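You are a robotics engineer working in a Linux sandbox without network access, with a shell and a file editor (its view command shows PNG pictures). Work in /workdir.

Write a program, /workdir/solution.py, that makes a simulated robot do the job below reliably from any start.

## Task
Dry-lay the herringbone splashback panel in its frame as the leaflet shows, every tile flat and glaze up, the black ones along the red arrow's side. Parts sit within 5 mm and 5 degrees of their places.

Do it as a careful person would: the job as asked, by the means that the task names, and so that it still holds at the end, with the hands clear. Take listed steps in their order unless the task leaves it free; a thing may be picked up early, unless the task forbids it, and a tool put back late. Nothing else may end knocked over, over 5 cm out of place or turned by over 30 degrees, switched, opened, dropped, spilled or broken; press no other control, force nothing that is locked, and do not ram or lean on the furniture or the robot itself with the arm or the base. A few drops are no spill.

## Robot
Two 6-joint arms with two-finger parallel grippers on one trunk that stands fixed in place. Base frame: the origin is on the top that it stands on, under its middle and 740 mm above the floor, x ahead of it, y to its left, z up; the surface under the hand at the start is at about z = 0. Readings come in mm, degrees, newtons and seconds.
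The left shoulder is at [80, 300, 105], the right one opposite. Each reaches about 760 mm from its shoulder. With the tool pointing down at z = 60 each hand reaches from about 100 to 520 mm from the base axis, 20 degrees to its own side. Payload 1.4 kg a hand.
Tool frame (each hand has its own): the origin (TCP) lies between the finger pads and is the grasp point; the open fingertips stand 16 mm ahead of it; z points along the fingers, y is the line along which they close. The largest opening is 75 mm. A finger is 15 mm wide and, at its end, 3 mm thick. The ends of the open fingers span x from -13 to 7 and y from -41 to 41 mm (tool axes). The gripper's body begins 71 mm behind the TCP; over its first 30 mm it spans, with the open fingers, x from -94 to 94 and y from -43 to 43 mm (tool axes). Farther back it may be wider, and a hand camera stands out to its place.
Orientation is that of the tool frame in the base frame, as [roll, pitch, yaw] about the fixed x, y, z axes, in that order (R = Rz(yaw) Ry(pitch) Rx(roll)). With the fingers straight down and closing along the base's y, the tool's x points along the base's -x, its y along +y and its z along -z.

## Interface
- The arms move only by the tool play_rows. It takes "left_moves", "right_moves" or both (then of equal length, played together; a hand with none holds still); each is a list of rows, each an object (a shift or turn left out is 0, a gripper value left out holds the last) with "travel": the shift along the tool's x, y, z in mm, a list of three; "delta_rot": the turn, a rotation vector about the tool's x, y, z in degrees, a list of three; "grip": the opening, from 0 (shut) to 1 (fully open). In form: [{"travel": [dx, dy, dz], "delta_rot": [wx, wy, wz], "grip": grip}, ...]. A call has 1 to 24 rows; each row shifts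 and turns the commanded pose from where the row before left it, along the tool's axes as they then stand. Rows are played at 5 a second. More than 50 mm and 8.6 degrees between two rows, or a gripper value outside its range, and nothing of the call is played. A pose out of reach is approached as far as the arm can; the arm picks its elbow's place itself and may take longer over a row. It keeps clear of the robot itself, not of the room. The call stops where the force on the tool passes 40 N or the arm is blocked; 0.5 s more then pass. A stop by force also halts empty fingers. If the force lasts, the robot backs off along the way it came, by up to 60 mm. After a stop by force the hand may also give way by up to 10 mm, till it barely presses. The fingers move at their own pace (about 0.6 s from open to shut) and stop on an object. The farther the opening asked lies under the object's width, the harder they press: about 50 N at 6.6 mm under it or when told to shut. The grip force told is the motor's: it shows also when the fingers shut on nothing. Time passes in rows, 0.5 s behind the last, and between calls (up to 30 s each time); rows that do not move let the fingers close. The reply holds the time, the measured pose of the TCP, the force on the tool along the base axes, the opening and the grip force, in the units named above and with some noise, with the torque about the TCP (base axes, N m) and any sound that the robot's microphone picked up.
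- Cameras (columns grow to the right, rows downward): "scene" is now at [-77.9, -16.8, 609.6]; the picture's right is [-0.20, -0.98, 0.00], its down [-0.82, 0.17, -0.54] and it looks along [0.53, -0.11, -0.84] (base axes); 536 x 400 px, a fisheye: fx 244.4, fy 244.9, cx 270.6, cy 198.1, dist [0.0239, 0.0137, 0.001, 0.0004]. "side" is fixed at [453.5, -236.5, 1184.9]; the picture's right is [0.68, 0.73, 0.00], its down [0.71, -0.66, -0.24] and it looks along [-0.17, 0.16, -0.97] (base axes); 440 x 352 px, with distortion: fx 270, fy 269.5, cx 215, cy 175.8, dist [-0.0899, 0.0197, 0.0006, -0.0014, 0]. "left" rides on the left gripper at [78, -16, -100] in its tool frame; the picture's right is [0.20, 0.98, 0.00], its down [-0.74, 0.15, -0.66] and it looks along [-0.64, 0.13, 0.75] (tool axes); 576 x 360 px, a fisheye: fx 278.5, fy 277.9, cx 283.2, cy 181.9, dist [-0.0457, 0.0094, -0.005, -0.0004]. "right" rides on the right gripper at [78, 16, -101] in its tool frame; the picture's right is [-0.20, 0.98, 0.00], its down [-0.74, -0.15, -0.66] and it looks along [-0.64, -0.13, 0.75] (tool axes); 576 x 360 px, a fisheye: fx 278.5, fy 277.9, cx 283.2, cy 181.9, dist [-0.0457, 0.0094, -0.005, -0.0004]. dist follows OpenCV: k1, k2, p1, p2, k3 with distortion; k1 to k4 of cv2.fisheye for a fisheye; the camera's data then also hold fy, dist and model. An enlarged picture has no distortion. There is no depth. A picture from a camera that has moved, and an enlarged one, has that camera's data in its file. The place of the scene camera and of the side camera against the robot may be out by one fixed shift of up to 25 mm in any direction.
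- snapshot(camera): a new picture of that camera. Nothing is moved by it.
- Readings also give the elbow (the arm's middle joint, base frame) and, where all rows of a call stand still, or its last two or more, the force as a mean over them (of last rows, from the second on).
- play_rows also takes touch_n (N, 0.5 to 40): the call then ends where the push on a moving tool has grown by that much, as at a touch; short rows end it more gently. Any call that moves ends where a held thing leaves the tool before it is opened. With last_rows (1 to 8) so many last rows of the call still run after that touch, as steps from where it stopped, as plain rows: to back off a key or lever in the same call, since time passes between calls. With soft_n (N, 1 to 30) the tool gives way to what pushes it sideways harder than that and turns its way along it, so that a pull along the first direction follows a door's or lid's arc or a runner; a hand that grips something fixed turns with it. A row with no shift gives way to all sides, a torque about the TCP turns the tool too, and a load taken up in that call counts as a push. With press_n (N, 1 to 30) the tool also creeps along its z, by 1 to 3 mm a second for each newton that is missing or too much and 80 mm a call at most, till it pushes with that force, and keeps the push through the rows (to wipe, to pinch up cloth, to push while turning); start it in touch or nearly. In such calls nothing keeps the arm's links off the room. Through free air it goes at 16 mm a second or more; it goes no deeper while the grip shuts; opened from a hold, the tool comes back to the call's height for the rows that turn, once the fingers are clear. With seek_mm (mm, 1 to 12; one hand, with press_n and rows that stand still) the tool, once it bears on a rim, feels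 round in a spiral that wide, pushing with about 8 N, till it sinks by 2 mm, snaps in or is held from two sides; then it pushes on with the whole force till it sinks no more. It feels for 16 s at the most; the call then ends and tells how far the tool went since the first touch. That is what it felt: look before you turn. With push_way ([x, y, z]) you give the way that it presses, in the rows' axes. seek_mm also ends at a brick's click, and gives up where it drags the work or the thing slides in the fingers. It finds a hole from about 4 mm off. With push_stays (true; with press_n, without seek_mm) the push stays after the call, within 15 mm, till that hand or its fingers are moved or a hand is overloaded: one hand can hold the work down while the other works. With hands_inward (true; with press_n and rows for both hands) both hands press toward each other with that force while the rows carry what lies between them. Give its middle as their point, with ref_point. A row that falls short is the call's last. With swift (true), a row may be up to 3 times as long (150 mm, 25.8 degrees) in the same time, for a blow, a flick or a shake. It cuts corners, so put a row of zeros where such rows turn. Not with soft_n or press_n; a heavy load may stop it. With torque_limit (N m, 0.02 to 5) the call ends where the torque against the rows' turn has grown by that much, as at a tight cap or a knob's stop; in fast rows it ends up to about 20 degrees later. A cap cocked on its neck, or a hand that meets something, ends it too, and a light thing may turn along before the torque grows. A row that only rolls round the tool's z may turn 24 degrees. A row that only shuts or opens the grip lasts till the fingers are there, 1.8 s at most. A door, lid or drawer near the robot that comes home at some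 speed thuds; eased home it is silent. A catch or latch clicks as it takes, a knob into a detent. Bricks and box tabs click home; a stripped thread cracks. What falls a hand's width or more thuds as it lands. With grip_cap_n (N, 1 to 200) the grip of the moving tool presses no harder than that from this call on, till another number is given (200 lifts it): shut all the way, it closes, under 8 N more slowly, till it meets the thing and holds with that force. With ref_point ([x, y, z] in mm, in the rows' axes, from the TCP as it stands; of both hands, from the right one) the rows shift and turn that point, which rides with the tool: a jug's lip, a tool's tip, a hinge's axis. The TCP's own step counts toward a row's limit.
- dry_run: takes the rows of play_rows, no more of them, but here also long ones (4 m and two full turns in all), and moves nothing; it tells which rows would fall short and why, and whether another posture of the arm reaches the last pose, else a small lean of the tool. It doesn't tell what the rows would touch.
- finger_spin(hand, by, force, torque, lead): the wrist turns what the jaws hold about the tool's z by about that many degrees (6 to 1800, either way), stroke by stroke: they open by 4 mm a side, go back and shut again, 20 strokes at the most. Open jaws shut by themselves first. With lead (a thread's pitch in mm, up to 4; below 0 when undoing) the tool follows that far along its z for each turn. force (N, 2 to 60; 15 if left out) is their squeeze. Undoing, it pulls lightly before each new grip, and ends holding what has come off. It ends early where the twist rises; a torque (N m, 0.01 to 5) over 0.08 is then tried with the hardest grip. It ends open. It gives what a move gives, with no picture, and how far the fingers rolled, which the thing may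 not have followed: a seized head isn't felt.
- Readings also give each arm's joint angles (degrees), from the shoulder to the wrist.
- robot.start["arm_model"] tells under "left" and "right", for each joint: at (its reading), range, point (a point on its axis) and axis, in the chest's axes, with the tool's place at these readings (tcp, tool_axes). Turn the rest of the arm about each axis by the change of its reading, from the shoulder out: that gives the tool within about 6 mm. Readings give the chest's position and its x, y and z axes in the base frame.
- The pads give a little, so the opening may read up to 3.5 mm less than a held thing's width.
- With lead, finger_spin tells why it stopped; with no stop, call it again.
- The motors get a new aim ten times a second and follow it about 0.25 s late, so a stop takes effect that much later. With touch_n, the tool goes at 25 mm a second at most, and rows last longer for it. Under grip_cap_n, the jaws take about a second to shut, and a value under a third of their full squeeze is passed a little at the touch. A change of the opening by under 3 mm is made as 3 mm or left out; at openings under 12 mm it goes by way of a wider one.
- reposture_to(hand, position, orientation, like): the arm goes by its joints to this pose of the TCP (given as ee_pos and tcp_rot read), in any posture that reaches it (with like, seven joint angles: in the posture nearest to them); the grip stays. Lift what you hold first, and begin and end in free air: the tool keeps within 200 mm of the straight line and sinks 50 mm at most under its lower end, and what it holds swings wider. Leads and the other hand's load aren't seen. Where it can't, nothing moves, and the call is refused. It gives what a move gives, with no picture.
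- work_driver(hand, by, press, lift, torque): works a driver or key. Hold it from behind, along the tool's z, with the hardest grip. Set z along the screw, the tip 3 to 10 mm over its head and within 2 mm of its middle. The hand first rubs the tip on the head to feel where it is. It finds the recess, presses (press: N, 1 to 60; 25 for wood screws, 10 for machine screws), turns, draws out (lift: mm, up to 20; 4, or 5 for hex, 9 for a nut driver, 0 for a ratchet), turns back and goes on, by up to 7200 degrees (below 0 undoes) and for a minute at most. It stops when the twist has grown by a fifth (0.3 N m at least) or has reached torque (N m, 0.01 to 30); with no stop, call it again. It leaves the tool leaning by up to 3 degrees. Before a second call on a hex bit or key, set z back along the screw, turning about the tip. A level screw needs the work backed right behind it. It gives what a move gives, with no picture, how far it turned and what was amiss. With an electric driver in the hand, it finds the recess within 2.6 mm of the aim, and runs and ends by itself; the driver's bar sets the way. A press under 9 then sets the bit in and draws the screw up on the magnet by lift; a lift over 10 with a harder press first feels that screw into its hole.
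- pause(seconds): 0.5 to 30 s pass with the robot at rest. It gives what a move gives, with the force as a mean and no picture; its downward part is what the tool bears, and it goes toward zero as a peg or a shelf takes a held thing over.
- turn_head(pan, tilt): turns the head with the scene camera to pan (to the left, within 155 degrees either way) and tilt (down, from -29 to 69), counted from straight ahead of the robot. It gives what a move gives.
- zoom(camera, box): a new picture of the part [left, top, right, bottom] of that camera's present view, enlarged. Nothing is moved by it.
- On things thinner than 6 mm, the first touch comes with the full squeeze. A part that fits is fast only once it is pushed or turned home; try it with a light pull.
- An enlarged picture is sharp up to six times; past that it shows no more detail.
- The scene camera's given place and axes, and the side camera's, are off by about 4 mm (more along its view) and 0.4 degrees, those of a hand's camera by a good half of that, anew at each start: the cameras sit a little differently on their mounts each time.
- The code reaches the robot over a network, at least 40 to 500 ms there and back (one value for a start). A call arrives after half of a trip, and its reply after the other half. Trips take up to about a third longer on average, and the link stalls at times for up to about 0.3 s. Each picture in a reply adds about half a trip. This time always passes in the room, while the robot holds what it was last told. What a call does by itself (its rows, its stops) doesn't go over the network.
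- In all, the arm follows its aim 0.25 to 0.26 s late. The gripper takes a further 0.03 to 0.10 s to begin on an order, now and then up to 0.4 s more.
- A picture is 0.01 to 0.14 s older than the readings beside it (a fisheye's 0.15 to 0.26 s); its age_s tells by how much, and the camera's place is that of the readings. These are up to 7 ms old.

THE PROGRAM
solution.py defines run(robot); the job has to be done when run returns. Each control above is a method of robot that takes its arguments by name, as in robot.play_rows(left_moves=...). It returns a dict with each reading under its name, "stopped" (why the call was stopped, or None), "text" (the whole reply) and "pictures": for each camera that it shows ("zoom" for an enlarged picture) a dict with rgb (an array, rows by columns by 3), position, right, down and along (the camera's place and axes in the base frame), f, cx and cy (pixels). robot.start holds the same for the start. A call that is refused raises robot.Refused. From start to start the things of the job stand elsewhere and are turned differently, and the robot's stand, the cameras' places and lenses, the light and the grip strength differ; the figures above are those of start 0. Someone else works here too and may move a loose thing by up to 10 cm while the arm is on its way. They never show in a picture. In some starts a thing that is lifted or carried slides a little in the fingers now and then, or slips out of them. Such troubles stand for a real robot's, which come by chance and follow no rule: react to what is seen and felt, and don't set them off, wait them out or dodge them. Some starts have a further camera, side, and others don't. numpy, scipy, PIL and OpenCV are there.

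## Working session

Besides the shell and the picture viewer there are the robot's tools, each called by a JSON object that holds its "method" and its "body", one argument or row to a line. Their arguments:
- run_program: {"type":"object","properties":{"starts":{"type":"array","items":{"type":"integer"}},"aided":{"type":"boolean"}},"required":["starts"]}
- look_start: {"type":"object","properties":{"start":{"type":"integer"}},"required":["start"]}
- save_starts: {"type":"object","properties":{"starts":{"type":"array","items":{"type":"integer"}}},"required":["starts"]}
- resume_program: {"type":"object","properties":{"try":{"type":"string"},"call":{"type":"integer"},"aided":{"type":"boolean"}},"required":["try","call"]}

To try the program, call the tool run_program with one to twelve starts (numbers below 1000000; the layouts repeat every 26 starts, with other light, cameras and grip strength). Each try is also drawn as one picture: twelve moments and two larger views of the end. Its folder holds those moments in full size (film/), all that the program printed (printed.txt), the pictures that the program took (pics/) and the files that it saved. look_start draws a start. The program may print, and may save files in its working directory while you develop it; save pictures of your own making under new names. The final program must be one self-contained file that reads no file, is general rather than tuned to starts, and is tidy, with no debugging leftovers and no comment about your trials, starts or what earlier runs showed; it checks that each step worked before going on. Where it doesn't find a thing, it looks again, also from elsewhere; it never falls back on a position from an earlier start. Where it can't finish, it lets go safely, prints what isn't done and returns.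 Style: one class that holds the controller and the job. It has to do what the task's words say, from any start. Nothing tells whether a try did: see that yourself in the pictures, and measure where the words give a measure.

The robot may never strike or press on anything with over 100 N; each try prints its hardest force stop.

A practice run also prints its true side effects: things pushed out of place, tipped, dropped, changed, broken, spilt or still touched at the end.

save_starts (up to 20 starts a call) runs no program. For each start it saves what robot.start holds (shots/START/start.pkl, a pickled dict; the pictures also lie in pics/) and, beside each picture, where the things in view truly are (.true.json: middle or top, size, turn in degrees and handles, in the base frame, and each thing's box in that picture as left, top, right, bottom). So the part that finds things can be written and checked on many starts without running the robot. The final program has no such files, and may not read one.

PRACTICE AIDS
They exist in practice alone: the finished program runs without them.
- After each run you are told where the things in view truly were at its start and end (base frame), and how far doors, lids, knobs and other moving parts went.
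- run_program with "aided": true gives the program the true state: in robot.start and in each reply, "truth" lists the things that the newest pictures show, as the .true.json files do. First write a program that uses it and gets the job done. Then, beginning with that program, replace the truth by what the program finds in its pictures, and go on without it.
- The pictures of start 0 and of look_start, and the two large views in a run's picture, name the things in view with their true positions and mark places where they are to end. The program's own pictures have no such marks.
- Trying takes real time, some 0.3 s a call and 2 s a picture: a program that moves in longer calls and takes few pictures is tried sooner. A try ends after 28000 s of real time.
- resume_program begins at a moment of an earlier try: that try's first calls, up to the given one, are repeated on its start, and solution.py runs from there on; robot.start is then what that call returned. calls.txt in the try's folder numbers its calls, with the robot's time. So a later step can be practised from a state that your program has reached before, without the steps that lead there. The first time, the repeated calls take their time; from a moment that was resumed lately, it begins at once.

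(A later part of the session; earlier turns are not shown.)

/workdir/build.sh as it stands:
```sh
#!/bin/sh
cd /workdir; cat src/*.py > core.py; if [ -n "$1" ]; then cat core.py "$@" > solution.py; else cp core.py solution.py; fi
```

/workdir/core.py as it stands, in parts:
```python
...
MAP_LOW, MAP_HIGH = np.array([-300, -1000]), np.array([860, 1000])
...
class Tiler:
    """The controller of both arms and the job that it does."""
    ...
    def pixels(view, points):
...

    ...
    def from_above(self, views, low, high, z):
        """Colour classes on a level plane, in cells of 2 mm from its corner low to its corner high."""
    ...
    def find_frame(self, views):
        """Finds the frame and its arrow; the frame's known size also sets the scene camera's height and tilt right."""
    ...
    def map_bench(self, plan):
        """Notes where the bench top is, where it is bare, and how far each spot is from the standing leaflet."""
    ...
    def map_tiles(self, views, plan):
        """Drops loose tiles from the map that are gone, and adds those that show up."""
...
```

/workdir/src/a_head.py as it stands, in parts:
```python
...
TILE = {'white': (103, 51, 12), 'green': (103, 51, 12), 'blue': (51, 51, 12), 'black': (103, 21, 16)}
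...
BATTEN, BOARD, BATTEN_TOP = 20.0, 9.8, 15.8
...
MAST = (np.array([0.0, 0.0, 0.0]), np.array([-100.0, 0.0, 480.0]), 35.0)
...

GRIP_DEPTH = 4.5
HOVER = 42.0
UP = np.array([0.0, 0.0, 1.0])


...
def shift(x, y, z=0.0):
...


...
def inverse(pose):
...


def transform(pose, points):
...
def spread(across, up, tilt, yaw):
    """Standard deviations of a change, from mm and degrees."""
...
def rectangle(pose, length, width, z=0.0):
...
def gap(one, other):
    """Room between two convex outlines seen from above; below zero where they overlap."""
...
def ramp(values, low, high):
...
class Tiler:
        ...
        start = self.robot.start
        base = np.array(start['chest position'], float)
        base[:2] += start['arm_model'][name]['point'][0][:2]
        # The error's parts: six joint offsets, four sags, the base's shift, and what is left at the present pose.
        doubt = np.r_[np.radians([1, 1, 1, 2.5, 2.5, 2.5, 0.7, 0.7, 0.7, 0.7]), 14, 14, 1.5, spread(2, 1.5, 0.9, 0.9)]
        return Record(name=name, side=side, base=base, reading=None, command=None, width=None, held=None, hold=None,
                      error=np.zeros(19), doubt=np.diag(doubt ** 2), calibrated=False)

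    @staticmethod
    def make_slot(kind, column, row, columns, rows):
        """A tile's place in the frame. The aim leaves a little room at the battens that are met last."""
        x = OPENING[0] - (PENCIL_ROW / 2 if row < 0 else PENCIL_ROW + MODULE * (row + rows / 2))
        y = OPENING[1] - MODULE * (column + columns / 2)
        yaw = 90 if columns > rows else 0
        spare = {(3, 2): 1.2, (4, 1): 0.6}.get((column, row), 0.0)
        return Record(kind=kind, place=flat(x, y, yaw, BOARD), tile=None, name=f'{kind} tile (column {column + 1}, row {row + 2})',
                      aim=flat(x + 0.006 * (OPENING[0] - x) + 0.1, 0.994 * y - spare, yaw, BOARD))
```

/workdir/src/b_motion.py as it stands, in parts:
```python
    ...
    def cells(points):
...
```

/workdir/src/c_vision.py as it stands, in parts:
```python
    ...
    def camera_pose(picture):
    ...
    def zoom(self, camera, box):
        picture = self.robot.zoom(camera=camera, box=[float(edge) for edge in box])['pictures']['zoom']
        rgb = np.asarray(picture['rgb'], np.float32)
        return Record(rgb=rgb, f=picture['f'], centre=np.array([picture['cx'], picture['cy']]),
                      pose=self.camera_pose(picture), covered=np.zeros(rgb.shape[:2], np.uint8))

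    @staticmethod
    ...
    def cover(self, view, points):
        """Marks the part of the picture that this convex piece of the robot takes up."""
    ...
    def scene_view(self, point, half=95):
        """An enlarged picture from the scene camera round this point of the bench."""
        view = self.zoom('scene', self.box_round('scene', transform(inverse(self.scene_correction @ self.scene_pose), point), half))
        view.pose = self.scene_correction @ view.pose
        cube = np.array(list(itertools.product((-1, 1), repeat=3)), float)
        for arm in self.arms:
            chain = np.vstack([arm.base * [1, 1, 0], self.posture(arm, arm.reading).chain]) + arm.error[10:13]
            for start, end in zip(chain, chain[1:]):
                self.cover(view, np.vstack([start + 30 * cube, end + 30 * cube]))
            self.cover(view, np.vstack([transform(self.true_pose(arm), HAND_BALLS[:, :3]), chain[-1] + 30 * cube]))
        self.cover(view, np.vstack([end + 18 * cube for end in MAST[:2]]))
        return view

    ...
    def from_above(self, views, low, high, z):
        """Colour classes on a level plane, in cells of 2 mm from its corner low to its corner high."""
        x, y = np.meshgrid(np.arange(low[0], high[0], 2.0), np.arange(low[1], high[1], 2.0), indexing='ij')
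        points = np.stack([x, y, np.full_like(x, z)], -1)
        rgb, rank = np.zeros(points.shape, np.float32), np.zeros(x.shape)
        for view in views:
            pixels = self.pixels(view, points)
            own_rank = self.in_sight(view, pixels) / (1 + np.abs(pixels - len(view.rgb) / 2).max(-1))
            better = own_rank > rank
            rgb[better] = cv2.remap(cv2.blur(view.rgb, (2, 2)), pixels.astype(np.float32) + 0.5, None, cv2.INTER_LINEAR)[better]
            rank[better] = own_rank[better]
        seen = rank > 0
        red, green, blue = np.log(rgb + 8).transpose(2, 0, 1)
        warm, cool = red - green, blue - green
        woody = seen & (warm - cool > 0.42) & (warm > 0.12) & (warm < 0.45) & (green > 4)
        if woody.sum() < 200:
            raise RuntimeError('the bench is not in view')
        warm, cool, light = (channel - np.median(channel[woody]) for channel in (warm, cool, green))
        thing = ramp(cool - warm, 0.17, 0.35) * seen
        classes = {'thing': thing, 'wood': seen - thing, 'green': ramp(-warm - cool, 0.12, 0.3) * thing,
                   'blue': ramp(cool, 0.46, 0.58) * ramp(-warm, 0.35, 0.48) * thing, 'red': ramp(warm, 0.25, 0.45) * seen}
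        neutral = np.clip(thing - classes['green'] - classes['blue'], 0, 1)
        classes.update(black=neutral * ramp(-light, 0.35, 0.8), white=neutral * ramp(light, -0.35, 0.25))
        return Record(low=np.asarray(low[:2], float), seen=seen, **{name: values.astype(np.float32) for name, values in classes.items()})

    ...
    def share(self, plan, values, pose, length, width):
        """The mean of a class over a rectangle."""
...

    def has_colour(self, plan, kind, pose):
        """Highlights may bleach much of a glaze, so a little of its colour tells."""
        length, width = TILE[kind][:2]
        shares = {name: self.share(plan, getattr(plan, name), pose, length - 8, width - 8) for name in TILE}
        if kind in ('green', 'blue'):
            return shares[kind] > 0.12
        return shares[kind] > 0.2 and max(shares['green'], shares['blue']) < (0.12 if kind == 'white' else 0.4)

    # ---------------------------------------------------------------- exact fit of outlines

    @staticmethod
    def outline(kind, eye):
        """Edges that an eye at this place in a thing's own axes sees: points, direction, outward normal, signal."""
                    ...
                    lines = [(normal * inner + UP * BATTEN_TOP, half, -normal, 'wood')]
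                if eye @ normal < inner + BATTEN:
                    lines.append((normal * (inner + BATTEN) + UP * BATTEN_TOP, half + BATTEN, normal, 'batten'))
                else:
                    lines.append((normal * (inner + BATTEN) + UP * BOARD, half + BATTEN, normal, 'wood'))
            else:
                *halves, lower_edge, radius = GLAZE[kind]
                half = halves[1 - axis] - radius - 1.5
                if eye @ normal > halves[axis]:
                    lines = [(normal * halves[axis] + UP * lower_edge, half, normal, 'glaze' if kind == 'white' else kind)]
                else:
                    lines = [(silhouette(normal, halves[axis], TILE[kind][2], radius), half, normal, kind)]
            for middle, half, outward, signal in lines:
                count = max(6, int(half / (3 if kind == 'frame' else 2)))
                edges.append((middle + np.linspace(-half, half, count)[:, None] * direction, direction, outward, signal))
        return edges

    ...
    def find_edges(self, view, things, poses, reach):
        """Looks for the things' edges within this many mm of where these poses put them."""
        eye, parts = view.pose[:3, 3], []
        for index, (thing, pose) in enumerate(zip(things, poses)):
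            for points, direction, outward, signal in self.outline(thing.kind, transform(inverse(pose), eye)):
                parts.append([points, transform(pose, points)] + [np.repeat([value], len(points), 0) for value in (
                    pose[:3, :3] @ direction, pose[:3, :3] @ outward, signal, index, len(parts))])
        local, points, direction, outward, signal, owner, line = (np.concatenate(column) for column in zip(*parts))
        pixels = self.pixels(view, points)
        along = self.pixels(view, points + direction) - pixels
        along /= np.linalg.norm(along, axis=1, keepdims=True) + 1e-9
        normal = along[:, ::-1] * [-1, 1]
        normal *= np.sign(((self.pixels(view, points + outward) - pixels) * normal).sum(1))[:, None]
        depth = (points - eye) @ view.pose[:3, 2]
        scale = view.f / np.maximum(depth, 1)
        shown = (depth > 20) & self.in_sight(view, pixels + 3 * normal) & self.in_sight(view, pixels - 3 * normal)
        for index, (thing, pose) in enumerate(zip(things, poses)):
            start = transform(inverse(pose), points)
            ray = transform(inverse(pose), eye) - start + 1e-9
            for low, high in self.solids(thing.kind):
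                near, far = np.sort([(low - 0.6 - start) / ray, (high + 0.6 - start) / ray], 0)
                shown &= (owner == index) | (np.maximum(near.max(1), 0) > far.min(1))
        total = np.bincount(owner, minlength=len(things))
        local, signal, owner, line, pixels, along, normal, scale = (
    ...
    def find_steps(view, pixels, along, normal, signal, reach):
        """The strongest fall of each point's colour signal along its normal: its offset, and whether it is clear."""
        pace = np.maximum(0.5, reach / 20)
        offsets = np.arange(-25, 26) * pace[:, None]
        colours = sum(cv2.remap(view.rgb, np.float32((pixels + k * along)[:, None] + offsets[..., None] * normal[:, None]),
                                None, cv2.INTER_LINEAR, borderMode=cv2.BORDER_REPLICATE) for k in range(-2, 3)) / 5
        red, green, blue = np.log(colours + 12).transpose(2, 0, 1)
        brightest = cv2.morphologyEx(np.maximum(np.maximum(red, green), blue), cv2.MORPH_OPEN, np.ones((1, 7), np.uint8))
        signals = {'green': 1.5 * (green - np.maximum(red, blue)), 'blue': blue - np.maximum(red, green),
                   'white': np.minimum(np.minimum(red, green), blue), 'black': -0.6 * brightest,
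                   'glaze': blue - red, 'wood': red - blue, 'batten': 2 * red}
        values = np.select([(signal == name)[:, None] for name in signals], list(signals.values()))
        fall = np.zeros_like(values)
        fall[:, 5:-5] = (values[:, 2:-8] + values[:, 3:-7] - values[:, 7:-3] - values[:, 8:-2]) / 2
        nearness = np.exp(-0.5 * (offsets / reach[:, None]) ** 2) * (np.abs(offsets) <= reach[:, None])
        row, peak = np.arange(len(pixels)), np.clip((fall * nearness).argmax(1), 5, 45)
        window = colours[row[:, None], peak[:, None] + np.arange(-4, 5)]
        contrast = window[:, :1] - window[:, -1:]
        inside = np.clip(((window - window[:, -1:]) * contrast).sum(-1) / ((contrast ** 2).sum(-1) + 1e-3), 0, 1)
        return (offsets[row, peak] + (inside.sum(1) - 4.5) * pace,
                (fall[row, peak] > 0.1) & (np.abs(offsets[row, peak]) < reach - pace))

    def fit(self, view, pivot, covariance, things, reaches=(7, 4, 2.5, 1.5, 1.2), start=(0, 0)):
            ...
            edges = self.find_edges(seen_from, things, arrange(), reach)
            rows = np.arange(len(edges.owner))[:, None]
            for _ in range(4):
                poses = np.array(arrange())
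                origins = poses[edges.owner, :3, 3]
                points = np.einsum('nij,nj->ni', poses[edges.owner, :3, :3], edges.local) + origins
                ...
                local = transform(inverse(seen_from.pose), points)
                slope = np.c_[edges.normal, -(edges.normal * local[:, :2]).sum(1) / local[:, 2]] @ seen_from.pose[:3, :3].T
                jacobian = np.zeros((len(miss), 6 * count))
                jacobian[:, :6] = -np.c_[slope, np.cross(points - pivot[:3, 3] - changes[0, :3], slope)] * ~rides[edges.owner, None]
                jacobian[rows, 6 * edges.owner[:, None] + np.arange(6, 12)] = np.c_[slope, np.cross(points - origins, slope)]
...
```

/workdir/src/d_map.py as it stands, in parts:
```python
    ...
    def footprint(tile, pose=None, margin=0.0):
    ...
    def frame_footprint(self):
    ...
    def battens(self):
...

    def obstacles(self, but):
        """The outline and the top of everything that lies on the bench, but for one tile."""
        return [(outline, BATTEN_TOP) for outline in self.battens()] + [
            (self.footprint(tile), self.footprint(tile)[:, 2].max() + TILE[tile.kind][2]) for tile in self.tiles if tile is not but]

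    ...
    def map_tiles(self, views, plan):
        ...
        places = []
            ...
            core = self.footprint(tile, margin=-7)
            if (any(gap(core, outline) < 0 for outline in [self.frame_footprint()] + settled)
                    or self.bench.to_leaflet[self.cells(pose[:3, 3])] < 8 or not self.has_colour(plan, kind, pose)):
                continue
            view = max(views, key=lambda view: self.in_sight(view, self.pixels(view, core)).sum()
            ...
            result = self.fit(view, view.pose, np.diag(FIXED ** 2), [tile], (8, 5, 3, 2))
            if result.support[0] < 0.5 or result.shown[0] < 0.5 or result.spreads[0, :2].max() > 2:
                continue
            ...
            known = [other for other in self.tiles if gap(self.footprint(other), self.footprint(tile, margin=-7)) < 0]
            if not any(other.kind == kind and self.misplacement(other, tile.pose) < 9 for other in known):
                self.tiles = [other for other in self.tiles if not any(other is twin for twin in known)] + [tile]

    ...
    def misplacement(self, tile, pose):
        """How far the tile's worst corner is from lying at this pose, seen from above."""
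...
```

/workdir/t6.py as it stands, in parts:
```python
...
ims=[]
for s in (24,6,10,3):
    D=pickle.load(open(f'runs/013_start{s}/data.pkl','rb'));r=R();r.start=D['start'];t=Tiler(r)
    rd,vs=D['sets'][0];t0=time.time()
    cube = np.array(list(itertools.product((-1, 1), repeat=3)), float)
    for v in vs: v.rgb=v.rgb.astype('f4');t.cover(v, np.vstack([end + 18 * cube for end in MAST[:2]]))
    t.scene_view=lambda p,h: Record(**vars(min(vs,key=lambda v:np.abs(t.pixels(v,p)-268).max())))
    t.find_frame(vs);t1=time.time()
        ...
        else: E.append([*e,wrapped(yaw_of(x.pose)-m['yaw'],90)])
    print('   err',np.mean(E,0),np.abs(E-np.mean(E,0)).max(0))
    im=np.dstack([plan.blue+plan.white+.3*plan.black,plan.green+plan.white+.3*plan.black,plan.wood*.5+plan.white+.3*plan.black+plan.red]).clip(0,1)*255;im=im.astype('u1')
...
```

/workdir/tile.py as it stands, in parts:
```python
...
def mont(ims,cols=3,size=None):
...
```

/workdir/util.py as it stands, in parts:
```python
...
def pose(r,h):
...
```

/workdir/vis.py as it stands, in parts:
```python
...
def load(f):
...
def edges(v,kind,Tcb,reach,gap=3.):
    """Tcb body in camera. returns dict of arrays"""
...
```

View /workdir/pics/z.png

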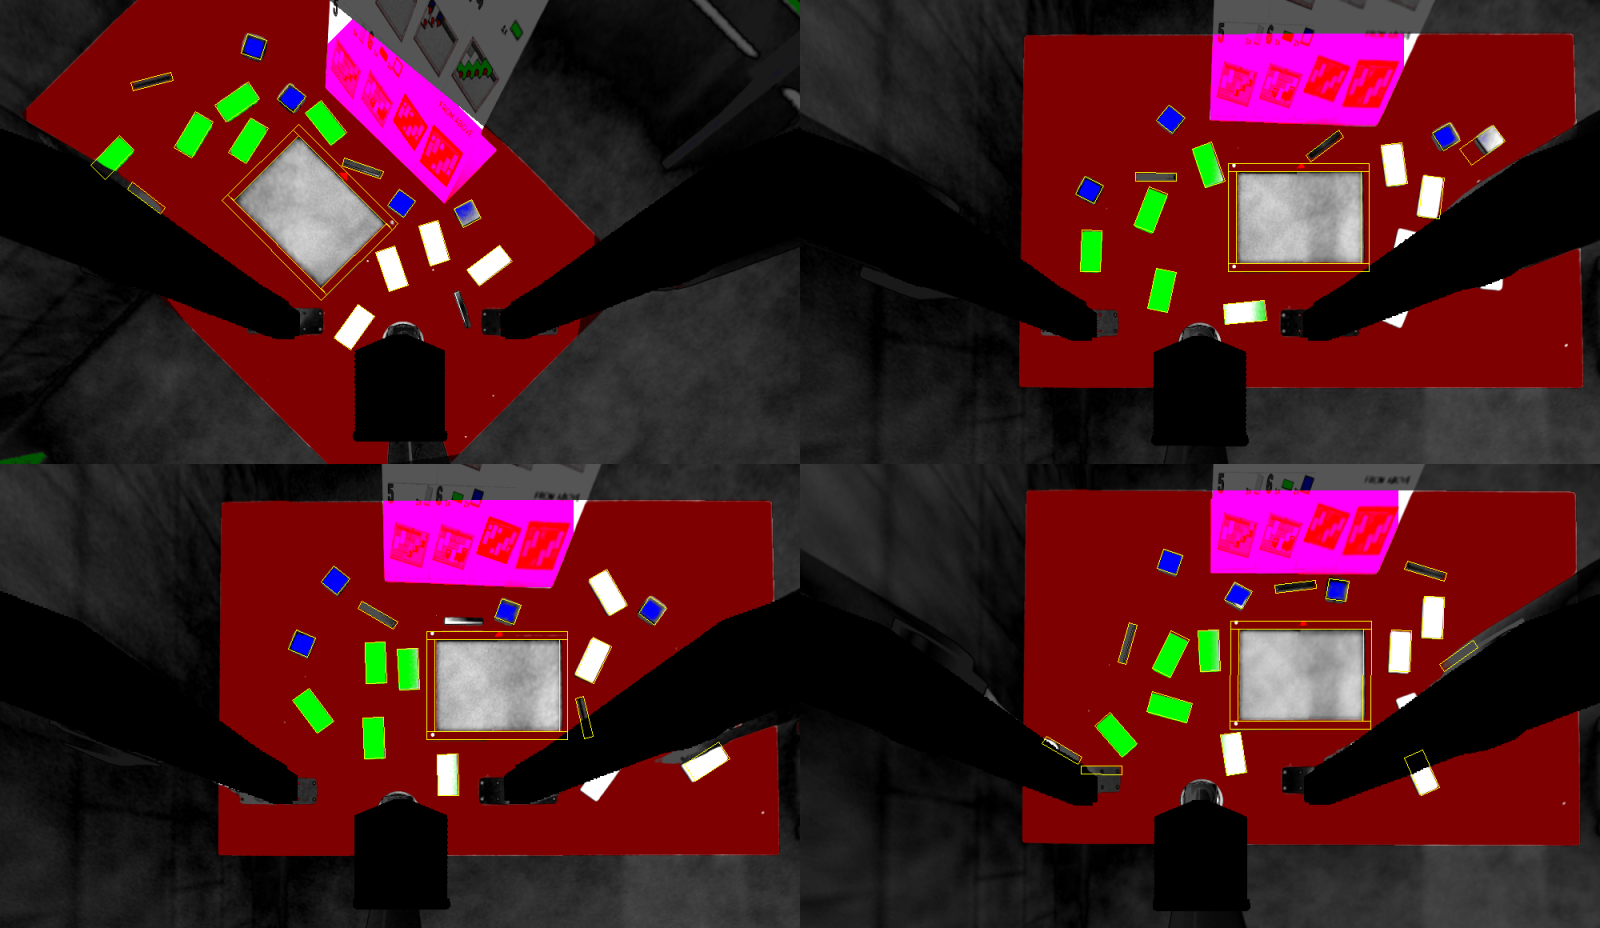

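```bash
cd /workdir && python3 - <<'E'
s=open('src/c_vision.py').read()
s=s.replace("""        rgb = np.asarray(picture['rgb'], np.float32)
        return Record(rgb=rgb, f=""","""        return Record(rgb=self.balanced(np.asarray(picture['rgb'], np.float32)), f=""")
s=s.replace("""pose=self.camera_pose(picture), covered=np.zeros(rgb.shape[:2], np.uint8))
""","""pose=self.camera_pose(picture), covered=np.zeros(np.shape(picture['rgb'])[:2], np.uint8))

    @staticmethod
    def balanced(rgb):
        \"\"\"Takes out a camera's brightness and colour cast, by giving the wood its usual colour.\"\"\"
        sample = np.log(rgb[::4, ::4].reshape(-1, 3) + 1)
        warm, cool = sample[:, 0] - sample[:, 1], sample[:, 2] - sample[:, 1]
        wood = sample[(warm - cool > 0.48) & (warm > 0.13) & (warm < 0.45) & (sample[:, 1] > 4.2)]
        if len(wood) < 300:
            return rgb
        gain = np.log(WOOD / WOOD[1]) - np.median(wood - wood[:, 1:2], 0) + math.log(WOOD[1]) - np.median(wood[:, 1])
        return rgb * np.float32(np.exp(gain))
""")
a=s.index("        red, green, blue = np.log(rgb + 8)");b=s.index("    @staticmethod\n    def stencil")
s=s[:a]+'''        red, green, blue = (np.log(rgb + 8) - np.log(WOOD + 8)).transpose(2, 0, 1)
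        warm, cool = red - green, blue - green
        thing = ramp(cool - warm, 0.18, 0.36) * seen
        classes = {'thing': thing, 'wood': seen - thing, 'red': ramp(warm, 0.25, 0.45) * seen,
                   'green': ramp(-warm - cool, 0.02, 0.16) * thing, 'blue': ramp(cool, 0.46, 0.58) * ramp(-warm, 0.35, 0.48) * thing}
        neutral = np.clip(thing - classes['green'] - classes['blue'], 0, 1)
        classes.update(black=neutral * ramp(-green, 0.35, 0.8), white=neutral * ramp(green, -0.2, 0.3))
        return Record(low=np.asarray(low[:2], float), seen=seen, **{name: np.float32(values) for name, values in classes.items()})

'''+s[b:]
a=s.index("    def has_colour(");b=s.index("    # ---------------------------------------------------------------- exact fit")
s=s[:a]+'''    def has_colour(self, plan, kind, pose):
        """Highlights may bleach much of a glaze, so a little of its colour tells."""
        shares = {name: self.share(plan, getattr(plan, name), pose, *np.subtract(TILE[kind][:2], 8)) for name in TILE}
        if kind == 'green':
            return shares['green'] > 0.15
        if kind == 'white':
            return shares['green'] <= 0.15 and shares['blue'] + shares['black'] < 0.2
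        return shares['green'] < 0.3 and (kind == 'black' or shares['black'] < 0.6)

'''+s[b:]
s=s.replace("""            for points, direction, outward, signal in self.outline(thing.kind, transform(inverse(pose), eye)):
""","""            on_wood = thing is not self.frame and thing.kind != 'frame' and thing.spread[2] < 1 and thing.pose[2, 3] < 3
            for points, direction, outward, signal in self.outline(thing.kind, transform(inverse(pose), eye)):
                signal = 'glaze' if on_wood else signal
""").replace("thing is not self.frame and thing.kind != 'frame'","thing.kind != 'frame'")
s=s.replace("self.cover(view, np.vstack([end + 18 * cube for end in MAST[:2]]))","self.cover(view, np.vstack([MAST[0] + 30 * cube, MAST[1] + 8 * cube]))")
open('src/c_vision.py','w').write(s)
s=open('src/a_head.py').read()
s=s.replace("GRIP_DEPTH = 4.5","WOOD = np.array([165.0, 126.0, 86.0])\nGRIP_DEPTH = 4.5")
open('src/a_head.py','w').write(s)
s=open('src/d_map.py').read()
s=s.replace("""                    or self.bench.to_leaflet[self.cells(pose[:3, 3])] < 8 or not self.has_colour(plan, kind, pose)):""","""                    or self.bench.to_leaflet[self.cells(pose[:3, 3])] < 8 or not self.has_colour(plan, kind, pose)
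                    or self.share(plan, plan.seen, pose, *np.add(TILE[kind][:2], 14)) < 0.86):""")
s=s.replace("result.support[0] < 0.5 or result.shown[0] < 0.5 or","result.support[0] < 0.6 or result.shown[0] < 0.45 or")
s=s.replace("""            if not any(other.kind == kind and self.misplacement(other, tile.pose) < 9 for other in known):""","""            if not any(other.kind in (kind, 'green' if kind == 'white' else kind) and self.misplacement(other, tile.pose) < 9
                       for other in known):""")
open('src/d_map.py','w').write(s)
s=open('t6.py').read()
s=s.replace("v.rgb=v.rgb.astype('f4');t.cover(v, np.vstack([end + 18 * cube for end in MAST[:2]]))","v.rgb=t.balanced(v.rgb.astype('f4'));t.cover(v, np.vstack([MAST[0] + 30 * cube, MAST[1] + 8 * cube]))").replace("(24,6,10,3)","(24,6,10,3,22,13)")
s=s.replace("    print('   err'","    print('   green',[round(t.share(plan,plan.green,x.pose,95,43),2) for x in t.tiles if x.kind in('green','white')])\n    print('   err'")
open('t6.py','w').write(s)
E
./build.sh; python3 t6.py
```

```text
24 [329.6 224.2] -45.2 [-1.2 -0.8  6. ] 11 4.008696794509888 5.050199747085571
   extra green [508.3 378.6]
   extra blue [ 47.6 215.7]
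   green [1.0, 0.0, 1.0, 0.0, 0.0, 0.0, 1.0]
   err [-2.4 -8.7 -0. ] [1.8 1.4 0.7]
6 [ 315.3 -247.4] 0.0 [-7.5 -0.4 21.2] 12 4.408112049102783 4.553403854370117
   extra green [  79.  -112.8]
   extra blue [ 42.9 227.5]
   extra blue [  61.5 -227.4]
   extra black [ 450.3 -499.3]
   green [1.0, 0.53, 0.0]
   err [-4.6 -3.4  0.8] [2.8 6.7 2.5]
10 [ 306.3 -243.4] 0.1 [-5.2 -2.5 23. ] 14 4.31001091003418 4.820585250854492
   extra green [  83.1 -119.8]
   extra blue [  52.8 -490.1]
   extra blue [ 32.8 230.5]
   green [1.0, 0.0, 0.42, 1.0, 0.97, 0.99, 0.0]
   err [-13.    2.9   0.5] [2.3 5.3 0.9]
3 [ 332.  -252.9] -0.2 [-8.8 -2.5 23.1] 13 4.130640268325806 4.831702947616577
   extra green [134.9 -84.8]
   extra blue [  63.7 -566.3]
   extra blue [ 62.2 221.4]
   extra blue [  60. -231.]
   green [0.99, 1.0, 0.99, 0.32]
   err [13.1 -7.2 -0.5] [2.6 5.4 1.4]
22 [270.7 289.2] 0.1 [-0.3 -4.4 17.6] 11 4.325044393539429 4.488507032394409
   extra blue [  52.5 -233.5]
   extra blue [ 50.8 213.2]
   green [0.0, 0.0, 0.0, 0.0, 0.0]
   err [ 0.9 -9.9  0.1] [3.3 1.4 1. ]
13 [ 308.  -260.1] 0.0 [-7.7  0.  22.5] 13 4.148918390274048 4.832553148269653
   extra green [ 117.3 -141.2]
   extra black [ 393.8 -497.3]
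   extra black [ 395.7 -521.4]
   green [1.0, 1.0, 1.0, 0.72, 0.0]
   err [-11.4 -15.8   0.7] [2.  7.6 3.4]
```

```bash
cd /workdir && cat > dbg.py <<'E'
import numpy as np,cv2
def overlay(t,view,res,k=1):
    im=cv2.resize(np.clip(view.rgb[:,:,::-1],0,255).astype('u1'),None,fx=k,fy=k,interpolation=cv2.INTER_CUBIC);e=res.edges
    for u,f,a,m,n,sc in zip(e.pixels,e.found,e.agrees,e.miss,e.normal,e.scale):
        p=u+m*sc*n
        cv2.circle(im,tuple(int(x) for x in ((p+.5)*k-.5)*16),17,(0,255,0) if a else (0,0,255) if f else (255,0,255),-1,cv2.LINE_AA,4)
    return im
def lines(res,i):
    e=res.edges;s=''
    for l in np.unique(e.line[e.owner==i]):
        m=e.line==l;g=m&e.found
        s+=f"{e.signal[m][0]}:{-np.median(e.miss[g]) if g.any() else 9:+.2f}({(m&e.agrees).sum()}/{g.sum()}/{m.sum()}) "
    return s
E
cat > t7.py <<'E'
from core import *
import pickle,dbg
from tile import mont
np.set_printoptions(precision=1,suppress=True,linewidth=200)
class R: pass
ims=[]
for s in (6,):
    D=pickle.load(open(f'runs/013_start{s}/data.pkl','rb'));r=R();r.start=D['start'];t=Tiler(r)
    rd,vs=D['sets'][0]
    for v in vs: v.rgb=t.balanced(v.rgb.astype('f4'))
    t.scene_view=lambda p,h: Record(**vars(min(vs,key=lambda v:np.abs(t.pixels(v,p)-268).max())))
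    t.find_frame(vs);f=t.fit
    def fit(view,p,c,th,*a):
        res=f(view,p,c,th,*a);print(th[0].kind,res.poses[0][:2,3],res.support.round(2)*100,res.shown*100,res.spreads[0,:2],res.edges.scale.mean().round(2),dbg.lines(res,0))
        u=t.pixels(view,res.poses[0][:3,3]).astype(int).clip(60,476);ims.append(dbg.overlay(t,view,res,2)[2*u[1]-120:2*u[1]+120,2*u[0]-120:2*u[0]+120]);return res
    t.fit=fit
    plan=t.from_above(vs,MAP_LOW,MAP_HIGH,12);t.map_bench(plan);t.map_tiles(vs,plan)
cv2.imwrite('pics/z.png',mont(ims[:18],6))
E
python3 t7.py
```

```text
blue [561.6  73.1] [70.] [100.] [0.3 0.3] 0.67 glaze:-0.41(11/11/11) glaze:-0.92(8/11/11) glaze:-3.06(1/11/11) glaze:-0.17(11/11/11) 
green [446.8 -21.3] [57.] [100.] [0.3 0.2] 0.7 glaze:-0.10(11/11/11) glaze:-4.20(1/11/11) glaze:-1.19(4/24/24) glaze:-0.66(24/24/24) 
green [335.5 122.3] [57.] [100.] [0.2 0.2] 0.74 glaze:-0.12(11/11/11) glaze:-2.27(0/11/11) glaze:-0.97(15/24/24) glaze:-0.93(14/24/24) 
green [133.8  95.2] [100.] [100.] [0.2 0.1] 0.91 glaze:-0.28(11/11/11) glaze:-0.47(11/11/11) glaze:-0.10(24/24/24) glaze:-0.13(24/24/24) 
green [232.7 271.5] [53.] [100.] [0.2 0.2] 0.78 glaze:-1.93(0/11/11) glaze:-0.25(11/11/11) glaze:-0.41(24/24/24) glaze:-1.39(2/24/24) 
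white [ 448.1 -486.6] [54.] [100.] [0.6 0.3] 0.32 glaze:-1.14(11/11/11) glaze:-2.17(3/11/11) glaze:-3.79(0/24/24) glaze:-0.30(24/24/24) 
blue [385.  276.3] [100.] [100.] [0.3 0.4] 0.33 glaze:-0.57(11/11/11) glaze:-0.94(11/11/11) glaze:-0.27(11/11/11) glaze:-0.25(11/11/11) 
green [  79.  -112.8] [67.] [100.] [0.2 0.2] 0.94 glaze:+0.29(11/11/11) glaze:+0.30(11/11/11) glaze:-0.37(24/24/24) glaze:-1.32(1/24/24) 
black [415.8 110. ] [89.] [100.] [0.2 0.2] 0.72 glaze:+0.18(6/6/6) glaze:+0.74(6/6/6) glaze:+0.66(15/21/21) glaze:+0.19(21/21/21) 
blue [ 518.3 -617.2] [77.] [100.] [0.4 0.5] 0.31 glaze:-0.10(11/11/11) glaze:-0.27(11/11/11) glaze:-5.02(1/11/11) glaze:-0.27(11/11/11) 
blue [ 511.4 -727. ] [77.] [100.] [0.4 0.5] 0.31 glaze:-0.25(11/11/11) glaze:-0.42(11/11/11) glaze:-4.35(1/11/11) glaze:-0.27(11/11/11) 
white [ 367.  -579.1] [62.] [92.9] [0.5 0.3] 0.33 glaze:-3.92(0/8/8) glaze:-0.49(11/11/11) glaze:-1.42(14/22/22) glaze:-1.61(15/24/24) 
black [ 495.6 -312.6] [83.] [100.] [0.5 0.5] 0.31 glaze:-7.70(0/3/6) glaze:-0.04(6/6/6) glaze:-0.45(18/20/21) glaze:-0.37(21/21/21) 
blue [ 425.3 -489.8] [50.] [100.] [0.5 0.4] 0.32 glaze:+9.00(0/0/11) glaze:-0.01(11/11/11) glaze:-3.69(0/11/11) glaze:-0.41(11/11/11) 
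blue [ 472.5 -483.1] [50.] [100.] [0.5 0.4] 0.32 glaze:-0.02(11/11/11) glaze:+9.00(0/0/11) glaze:-3.98(0/11/11) glaze:-0.24(11/11/11) 
blue [ 42.9 227.5] [72.] [72.7] [0.4 0.4] 0.34 glaze:+0.97(2/2/10) glaze:+0.19(11/11/11) glaze:-0.02(10/11/11) 
blue [  61.5 -227.4] [71.] [77.3] [0.4 0.4] 0.34 glaze:+0.15(11/11/11) glaze:+1.54(2/2/11) glaze:-0.01(11/11/11) glaze:+9.00(0/0/1) 
black [ 448.1 -475.4] [50.] [100.] [0.6 0.3] 0.32 glaze:-2.48(0/6/6) glaze:-0.41(6/6/6) glaze:+0.01(21/21/21) glaze:+9.00(0/0/21) 
black [ 450.3 -499.3] [61.] [100.] [0.6 0.3] 0.32 glaze:-1.31(6/6/6) glaze:-0.78(6/6/6) glaze:+9.00(0/0/21) glaze:-0.02(21/21/21) 
black [272.1 459. ] [45.] [87.] [8.  0.3] 0.35 glaze:+9.00(0/0/6) glaze:+9.00(0/0/20) glaze:+0.04(21/21/21) 
white [ 627.2 -973. ] [36.] [100.] [1.7 0.4] 0.29 glaze:+9.00(0/0/11) glaze:-0.18(1/1/11) glaze:+0.00(24/24/24) glaze:+9.00(0/0/24) 
white [ 578.2 -974.7] [34.] [80.] [8.  0.5] 0.3 glaze:+9.00(0/0/11) glaze:-0.02(19/19/24) glaze:+9.00(0/0/21) 
black [34.5 16.9] [13.] [100.] [0.4 0.4] 0.96 glaze:-0.70(2/4/6) glaze:+9.00(0/0/6) glaze:+9.00(0/0/21) glaze:+0.06(5/8/21) 
black [ 26.9 -30.2] [15.] [100.] [0.4 0.4] 0.97 glaze:-0.55(4/6/6) glaze:+9.00(0/0/6) glaze:+9.00(0/0/21) glaze:+0.02(4/8/21) 
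blue [37.2  2.7] [11.] [100.] [0.5 1.6] 0.96 glaze:+0.05(2/5/11) glaze:+9.00(0/0/11) glaze:+9.00(0/0/11) glaze:-0.08(3/4/11) 
blue [ 12.6 -34.4] [7.] [100.] [1.3 0.6] 0.98 glaze:+9.00(0/0/11) glaze:+0.03(1/3/11) glaze:+9.00(0/0/11) glaze:+0.03(2/4/11) 
white [276.1 473.9] [44.] [77.1] [8.  0.3] 0.34 glaze:+9.00(0/0/11) glaze:+9.00(0/0/1) glaze:+9.00(0/0/18) glaze:+0.01(24/24/24) 
```

```bash
cd /workdir && cat > t8.py <<'E'
import pickle,cv2,numpy as np,core
from tile import mont
ims=[]
for s,i in ((6,1),(10,1),(3,1),(22,0),(24,0),(13,1)):
    D=pickle.load(open(f'runs/013_start{s}/data.pkl','rb'));ims.append(D['hand'][i][2].rgb[:,:,::-1])
cv2.imwrite('pics/z.png',mont(ims,3))
E
python3 t8.py
```

```text
(no output)
```

View /workdir/pics/z.png

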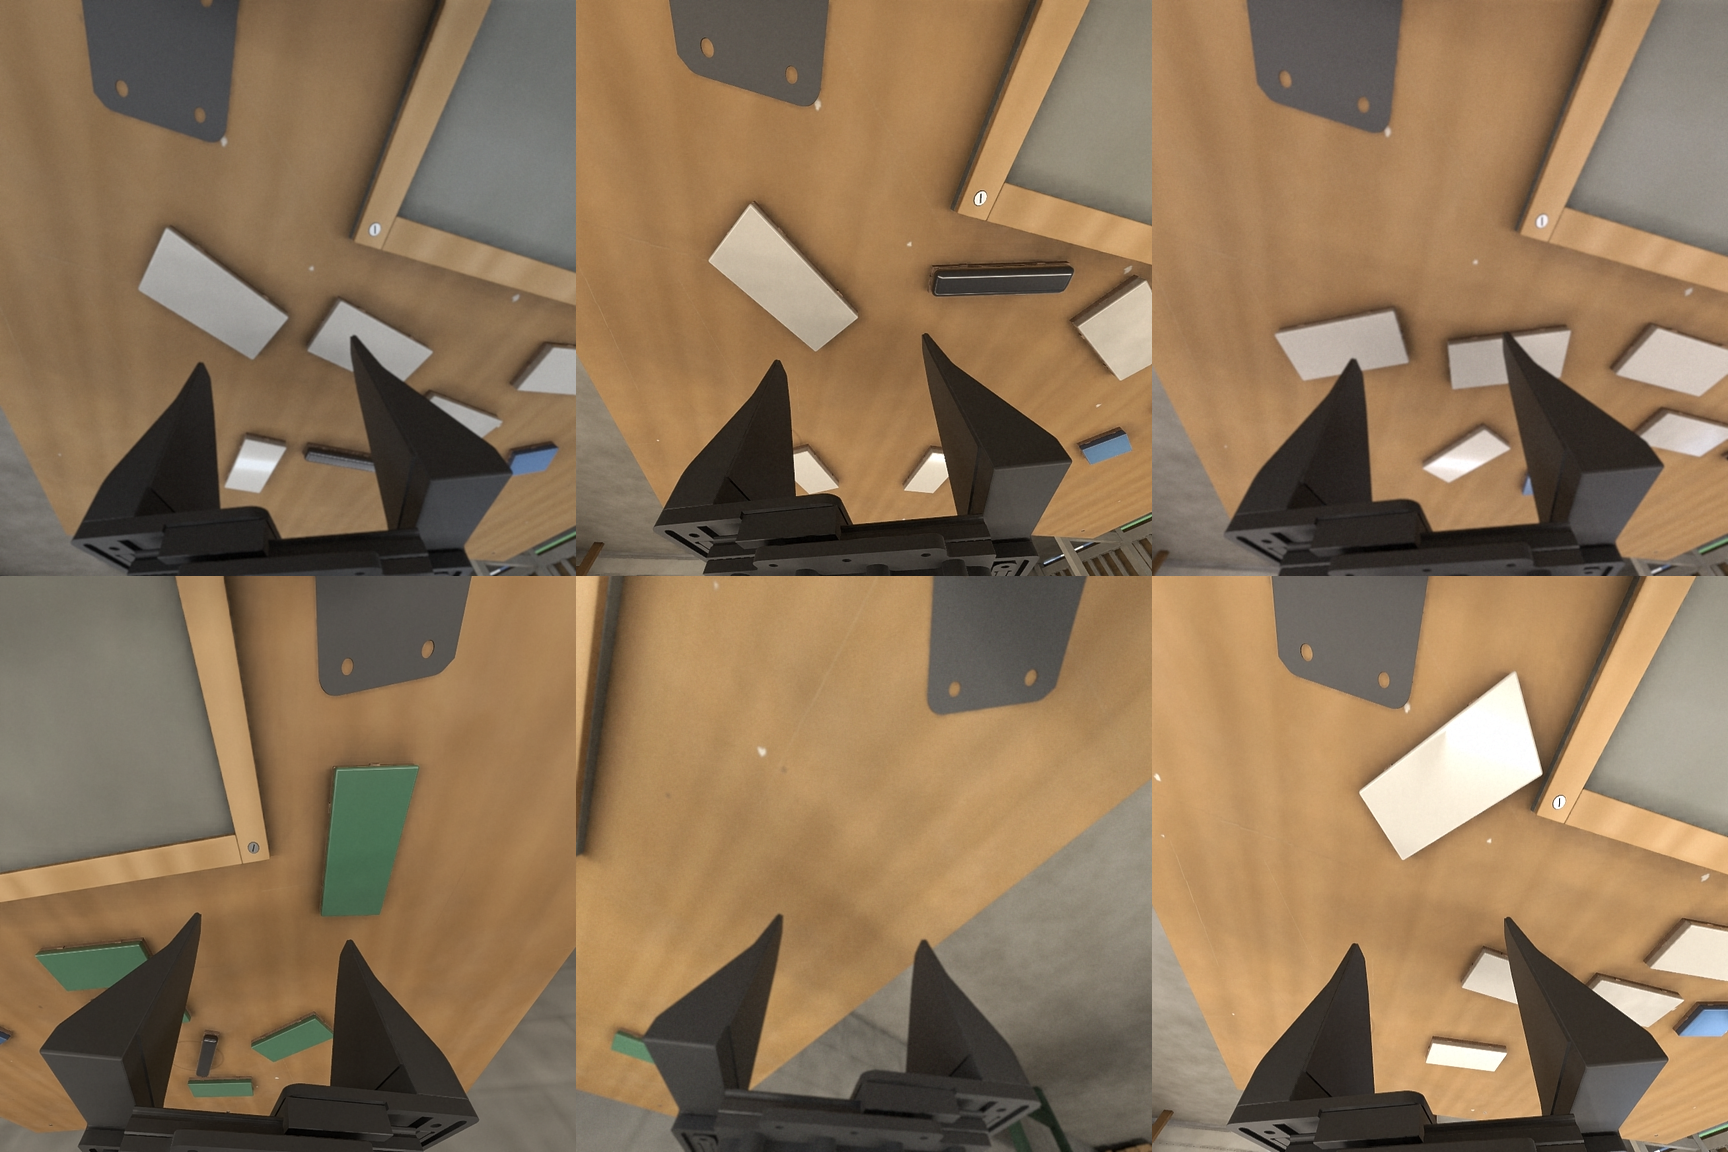

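```bash
cd /workdir && python3 - <<'E'
s=open('src/c_vision.py').read()
s=s.replace("""                if eye @ normal > halves[axis]:
                    lines = [(normal * halves[axis] + UP * lower_edge, half, normal, 'glaze' if kind == 'white' else kind)]
                else:
""","""                if eye @ normal > halves[axis] and kind == 'black':
                    lines = [(normal * halves[axis] + UP * lower_edge, half, normal, kind)]
                elif eye @ normal > halves[axis] + 10:
                    lines = [(normal * (halves[axis] - 0.2) + UP * (TILE[kind][2] - 0.3), half, normal, 'top')]
                else:
""")
s=s.replace("on_wood = thing.kind != 'frame' and thing.spread[2] < 1 and thing.pose[2, 3] < 3","on_wood = thing.kind == 'black' and thing.spread[2] < 1 and thing.pose[2, 3] < 3")
s=s.replace("'glaze': blue - red, 'wood'","'top': blue, 'glaze': blue - red, 'wood'")
s=s.replace("""        scale = view.f / np.maximum(depth, 1)
""","""        scale = np.hypot(view.f, ((pixels - view.centre) * normal).sum(1)) / np.maximum(depth, 1)
""")
s=s.replace("""@ seen_from.pose[:3, :3].T
""","""@ seen_from.pose[:3, :3].T
                slope /= np.linalg.norm(slope, axis=1, keepdims=True)
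""")
s=s.replace("""        cube = np.array(list(itertools.product((-1, 1), repeat=3)), float)
        for arm in self.arms:
""","""        self.cover_stand(view)
        for arm in self.arms:
""").replace("30 * cube","30 * CUBE")
s=s.replace("        self.cover(view, np.vstack([MAST[0] + 30 * CUBE, MAST[1] + 8 * cube]))\n","        self.cover(view, np.vstack([MAST[0] + 30 * CUBE, MAST[1] + 8 * CUBE]))\n")
s=s.replace("        self.cover_stand(view)\n","")
open('src/c_vision.py','w').write(s)
s=open('src/a_head.py').read()
s=s.replace("UP = np.array([0.0, 0.0, 1.0])","UP = np.array([0.0, 0.0, 1.0])\nCUBE = np.array(list(itertools.product((-1, 1), repeat=3)), float)")
open('src/a_head.py','w').write(s)
s=open('src/d_map.py').read()
s=s.replace("""    def obstacles(self, but):
        \"\"\"The outline and the top of everything that lies on the bench, but for one tile.\"\"\"
        return [(outline, BATTEN_TOP) for outline in self.battens()] + [""","""    def feet(self):
        \"\"\"The outlines of the robot's feet on the bench.\"\"\"
        return [rectangle(shift(*arm.base[:2]), 70, 195) for arm in self.arms] + [rectangle(shift(*MAST[0]), 90, 90)]

    def obstacles(self, but):
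        \"\"\"The outline and the top of everything that lies on the bench, but for one tile.\"\"\"
        return [(outline, BATTEN_TOP) for outline in self.battens()] + [(outline, 5.0) for outline in self.feet()] + [""")
s=s.replace("""            if (any(gap(core, outline) < 0 for outline in [self.frame_footprint()] + settled)
""","""            if (any(gap(core, outline) < 0 for outline in [self.frame_footprint()] + settled)
                    or any(gap(self.footprint(tile, margin=-10), outline) < -12 for outline in self.feet())
""")
open('src/d_map.py','w').write(s)
E
./build.sh; python3 t6.py; python3 t7.py | head -14
```

```text
24 [329.7 224.6] -45.2 [-1.2 -0.5  6. ] 14 4.497758150100708 4.804543495178223
   extra green [508.4 378.3]
   green [1.0, 0.0, 1.0, 1.0, 0.0, 0.0, 0.0, 1.0, 0.81]
   err [-3.1 -8.6 -0. ] [4.  1.8 0.9]
6 [ 315.  -247.7] 0.0 [-8.  -0.6 21.8] 13 4.350085735321045 4.656461238861084
   extra green [  77.3 -112.7]
   green [1.0, 1.0, 1.0, 1.0, 0.0, 0.53, 0.0]
   err [-5.2 -2.9  0.2] [2.9 6.1 0.9]
10 [ 306.3 -243.4] 0.1 [-5.2 -2.5 23. ] 14 4.14897608757019 4.927367448806763
   extra green [  82.2 -119.5]
   extra blue [  49.4 -487.4]
   green [1.0, 0.0, 0.41, 1.0, 1.0, 1.0, 0.0, 0.0]
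   err [-14.4   1.8   0.6] [ 1.4 10.   0.8]
3 [ 332.1 -253. ] -0.2 [-8.7 -2.6 22.9] 14 4.220260381698608 4.7878618240356445
   extra green [133.5 -84.6]
   extra blue [  63.2 -564.9]
   green [1.0, 1.0, 0.0, 1.0, 0.0, 1.0, 0.33]
   err [12.4 -7.9 -0.1] [1.4 4.1 0.5]
22 [270.7 289.2] 0.1 [-0.3 -4.4 17.6] 9 4.177263498306274 4.625896215438843
   green [0.0, 0.0, 0.0, 0.0, 0.0]
   err [  0.2 -10.    0.1] [2.5 2.  1. ]
13 [ 308.1 -260.2] 0.0 [-7.6 -0.  22.4] 13 4.136614799499512 4.741382360458374
   extra green [ 115.7 -140.8]
   green [1.0, 1.0, 1.0, 1.0, 0.71, 0.0, 0.0]
   err [-12.1 -15.7   0.2] [2.6 6.  0.8]
blue [560.8  72.5] [100.] [100.] [0.2 0.2] 0.73 blue:+0.18(11/11/11) top:+0.20(11/11/11) top:+0.01(11/11/11) blue:-0.14(11/11/11) 
green [446.3 -20.9] [100.] [100.] [0.2 0.1] 0.73 green:-0.10(11/11/11) top:-0.11(11/11/11) top:+0.04(24/24/24) green:+0.03(24/24/24) 
green [331.6 121.7] [100.] [100.] [0.2 0.1] 0.77 top:+0.07(11/11/11) green:+0.07(11/11/11) top:+0.29(24/24/24) green:+0.48(24/24/24) 
green [132.1  94.5] [100.] [100.] [0.2 0.2] 0.92 top:+0.39(11/11/11) green:+0.62(11/11/11) top:+0.61(24/24/24) green:+0.72(24/24/24) 
green [229.5 270.4] [100.] [100.] [0.2 0.2] 0.83 green:+0.19(11/11/11) top:+0.08(11/11/11) green:+0.65(24/24/24) top:+0.47(24/24/24) 
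white [ 446.3 -486.3] [100.] [100.] [0.4 0.3] 0.38 white:+0.22(11/11/11) top:+0.25(11/11/11) top:+0.57(24/24/24) white:+0.58(24/24/24) 
blue [383.9 275. ] [100.] [100.] [0.3 0.4] 0.35 blue:+0.58(11/11/11) top:+0.83(11/11/11) top:+0.25(11/11/11) blue:+0.29(11/11/11) 
green [  77.3 -112.7] [100.] [100.] [0.1 0.2] 0.95 top:+0.79(11/11/11) green:+0.78(11/11/11) top:+0.04(24/24/24) green:-0.05(24/24/24) 
black [415.5 109.7] [91.] [100.] [0.2 0.2] 0.75 glaze:+0.19(6/6/6) glaze:+0.75(6/6/6) glaze:+0.69(16/21/21) glaze:+0.17(21/21/21) 
blue [ 517.6 -617.6] [98.] [100.] [0.4 0.4] 0.36 blue:+0.67(11/11/11) top:+0.38(10/11/11) top:+0.27(11/11/11) blue:+0.36(11/11/11) 
blue [ 510.6 -727. ] [100.] [100.] [0.4 0.4] 0.37 blue:-0.16(11/11/11) top:-0.02(11/11/11) top:+0.18(11/11/11) blue:+0.26(11/11/11) 
white [ 366.5 -576.9] [99.] [95.7] [0.4 0.3] 0.41 top:+0.14(9/9/9) white:+0.13(11/11/11) white:+1.04(22/23/23) top:+0.60(24/24/24) 
black [ 495.4 -313. ] [83.] [100.] [0.5 0.6] 0.33 glaze:-6.74(0/3/6) glaze:-0.04(6/6/6) glaze:-0.46(18/20/21) glaze:-0.37(21/21/21) 
white [ 621.2 -963.9] [20.] [100.] [1.5 0.7] 0.44 white:+9.00(0/0/11) top:+0.02(1/5/11) top:-0.01(13/13/24) white:+9.00(0/0/24) 
```

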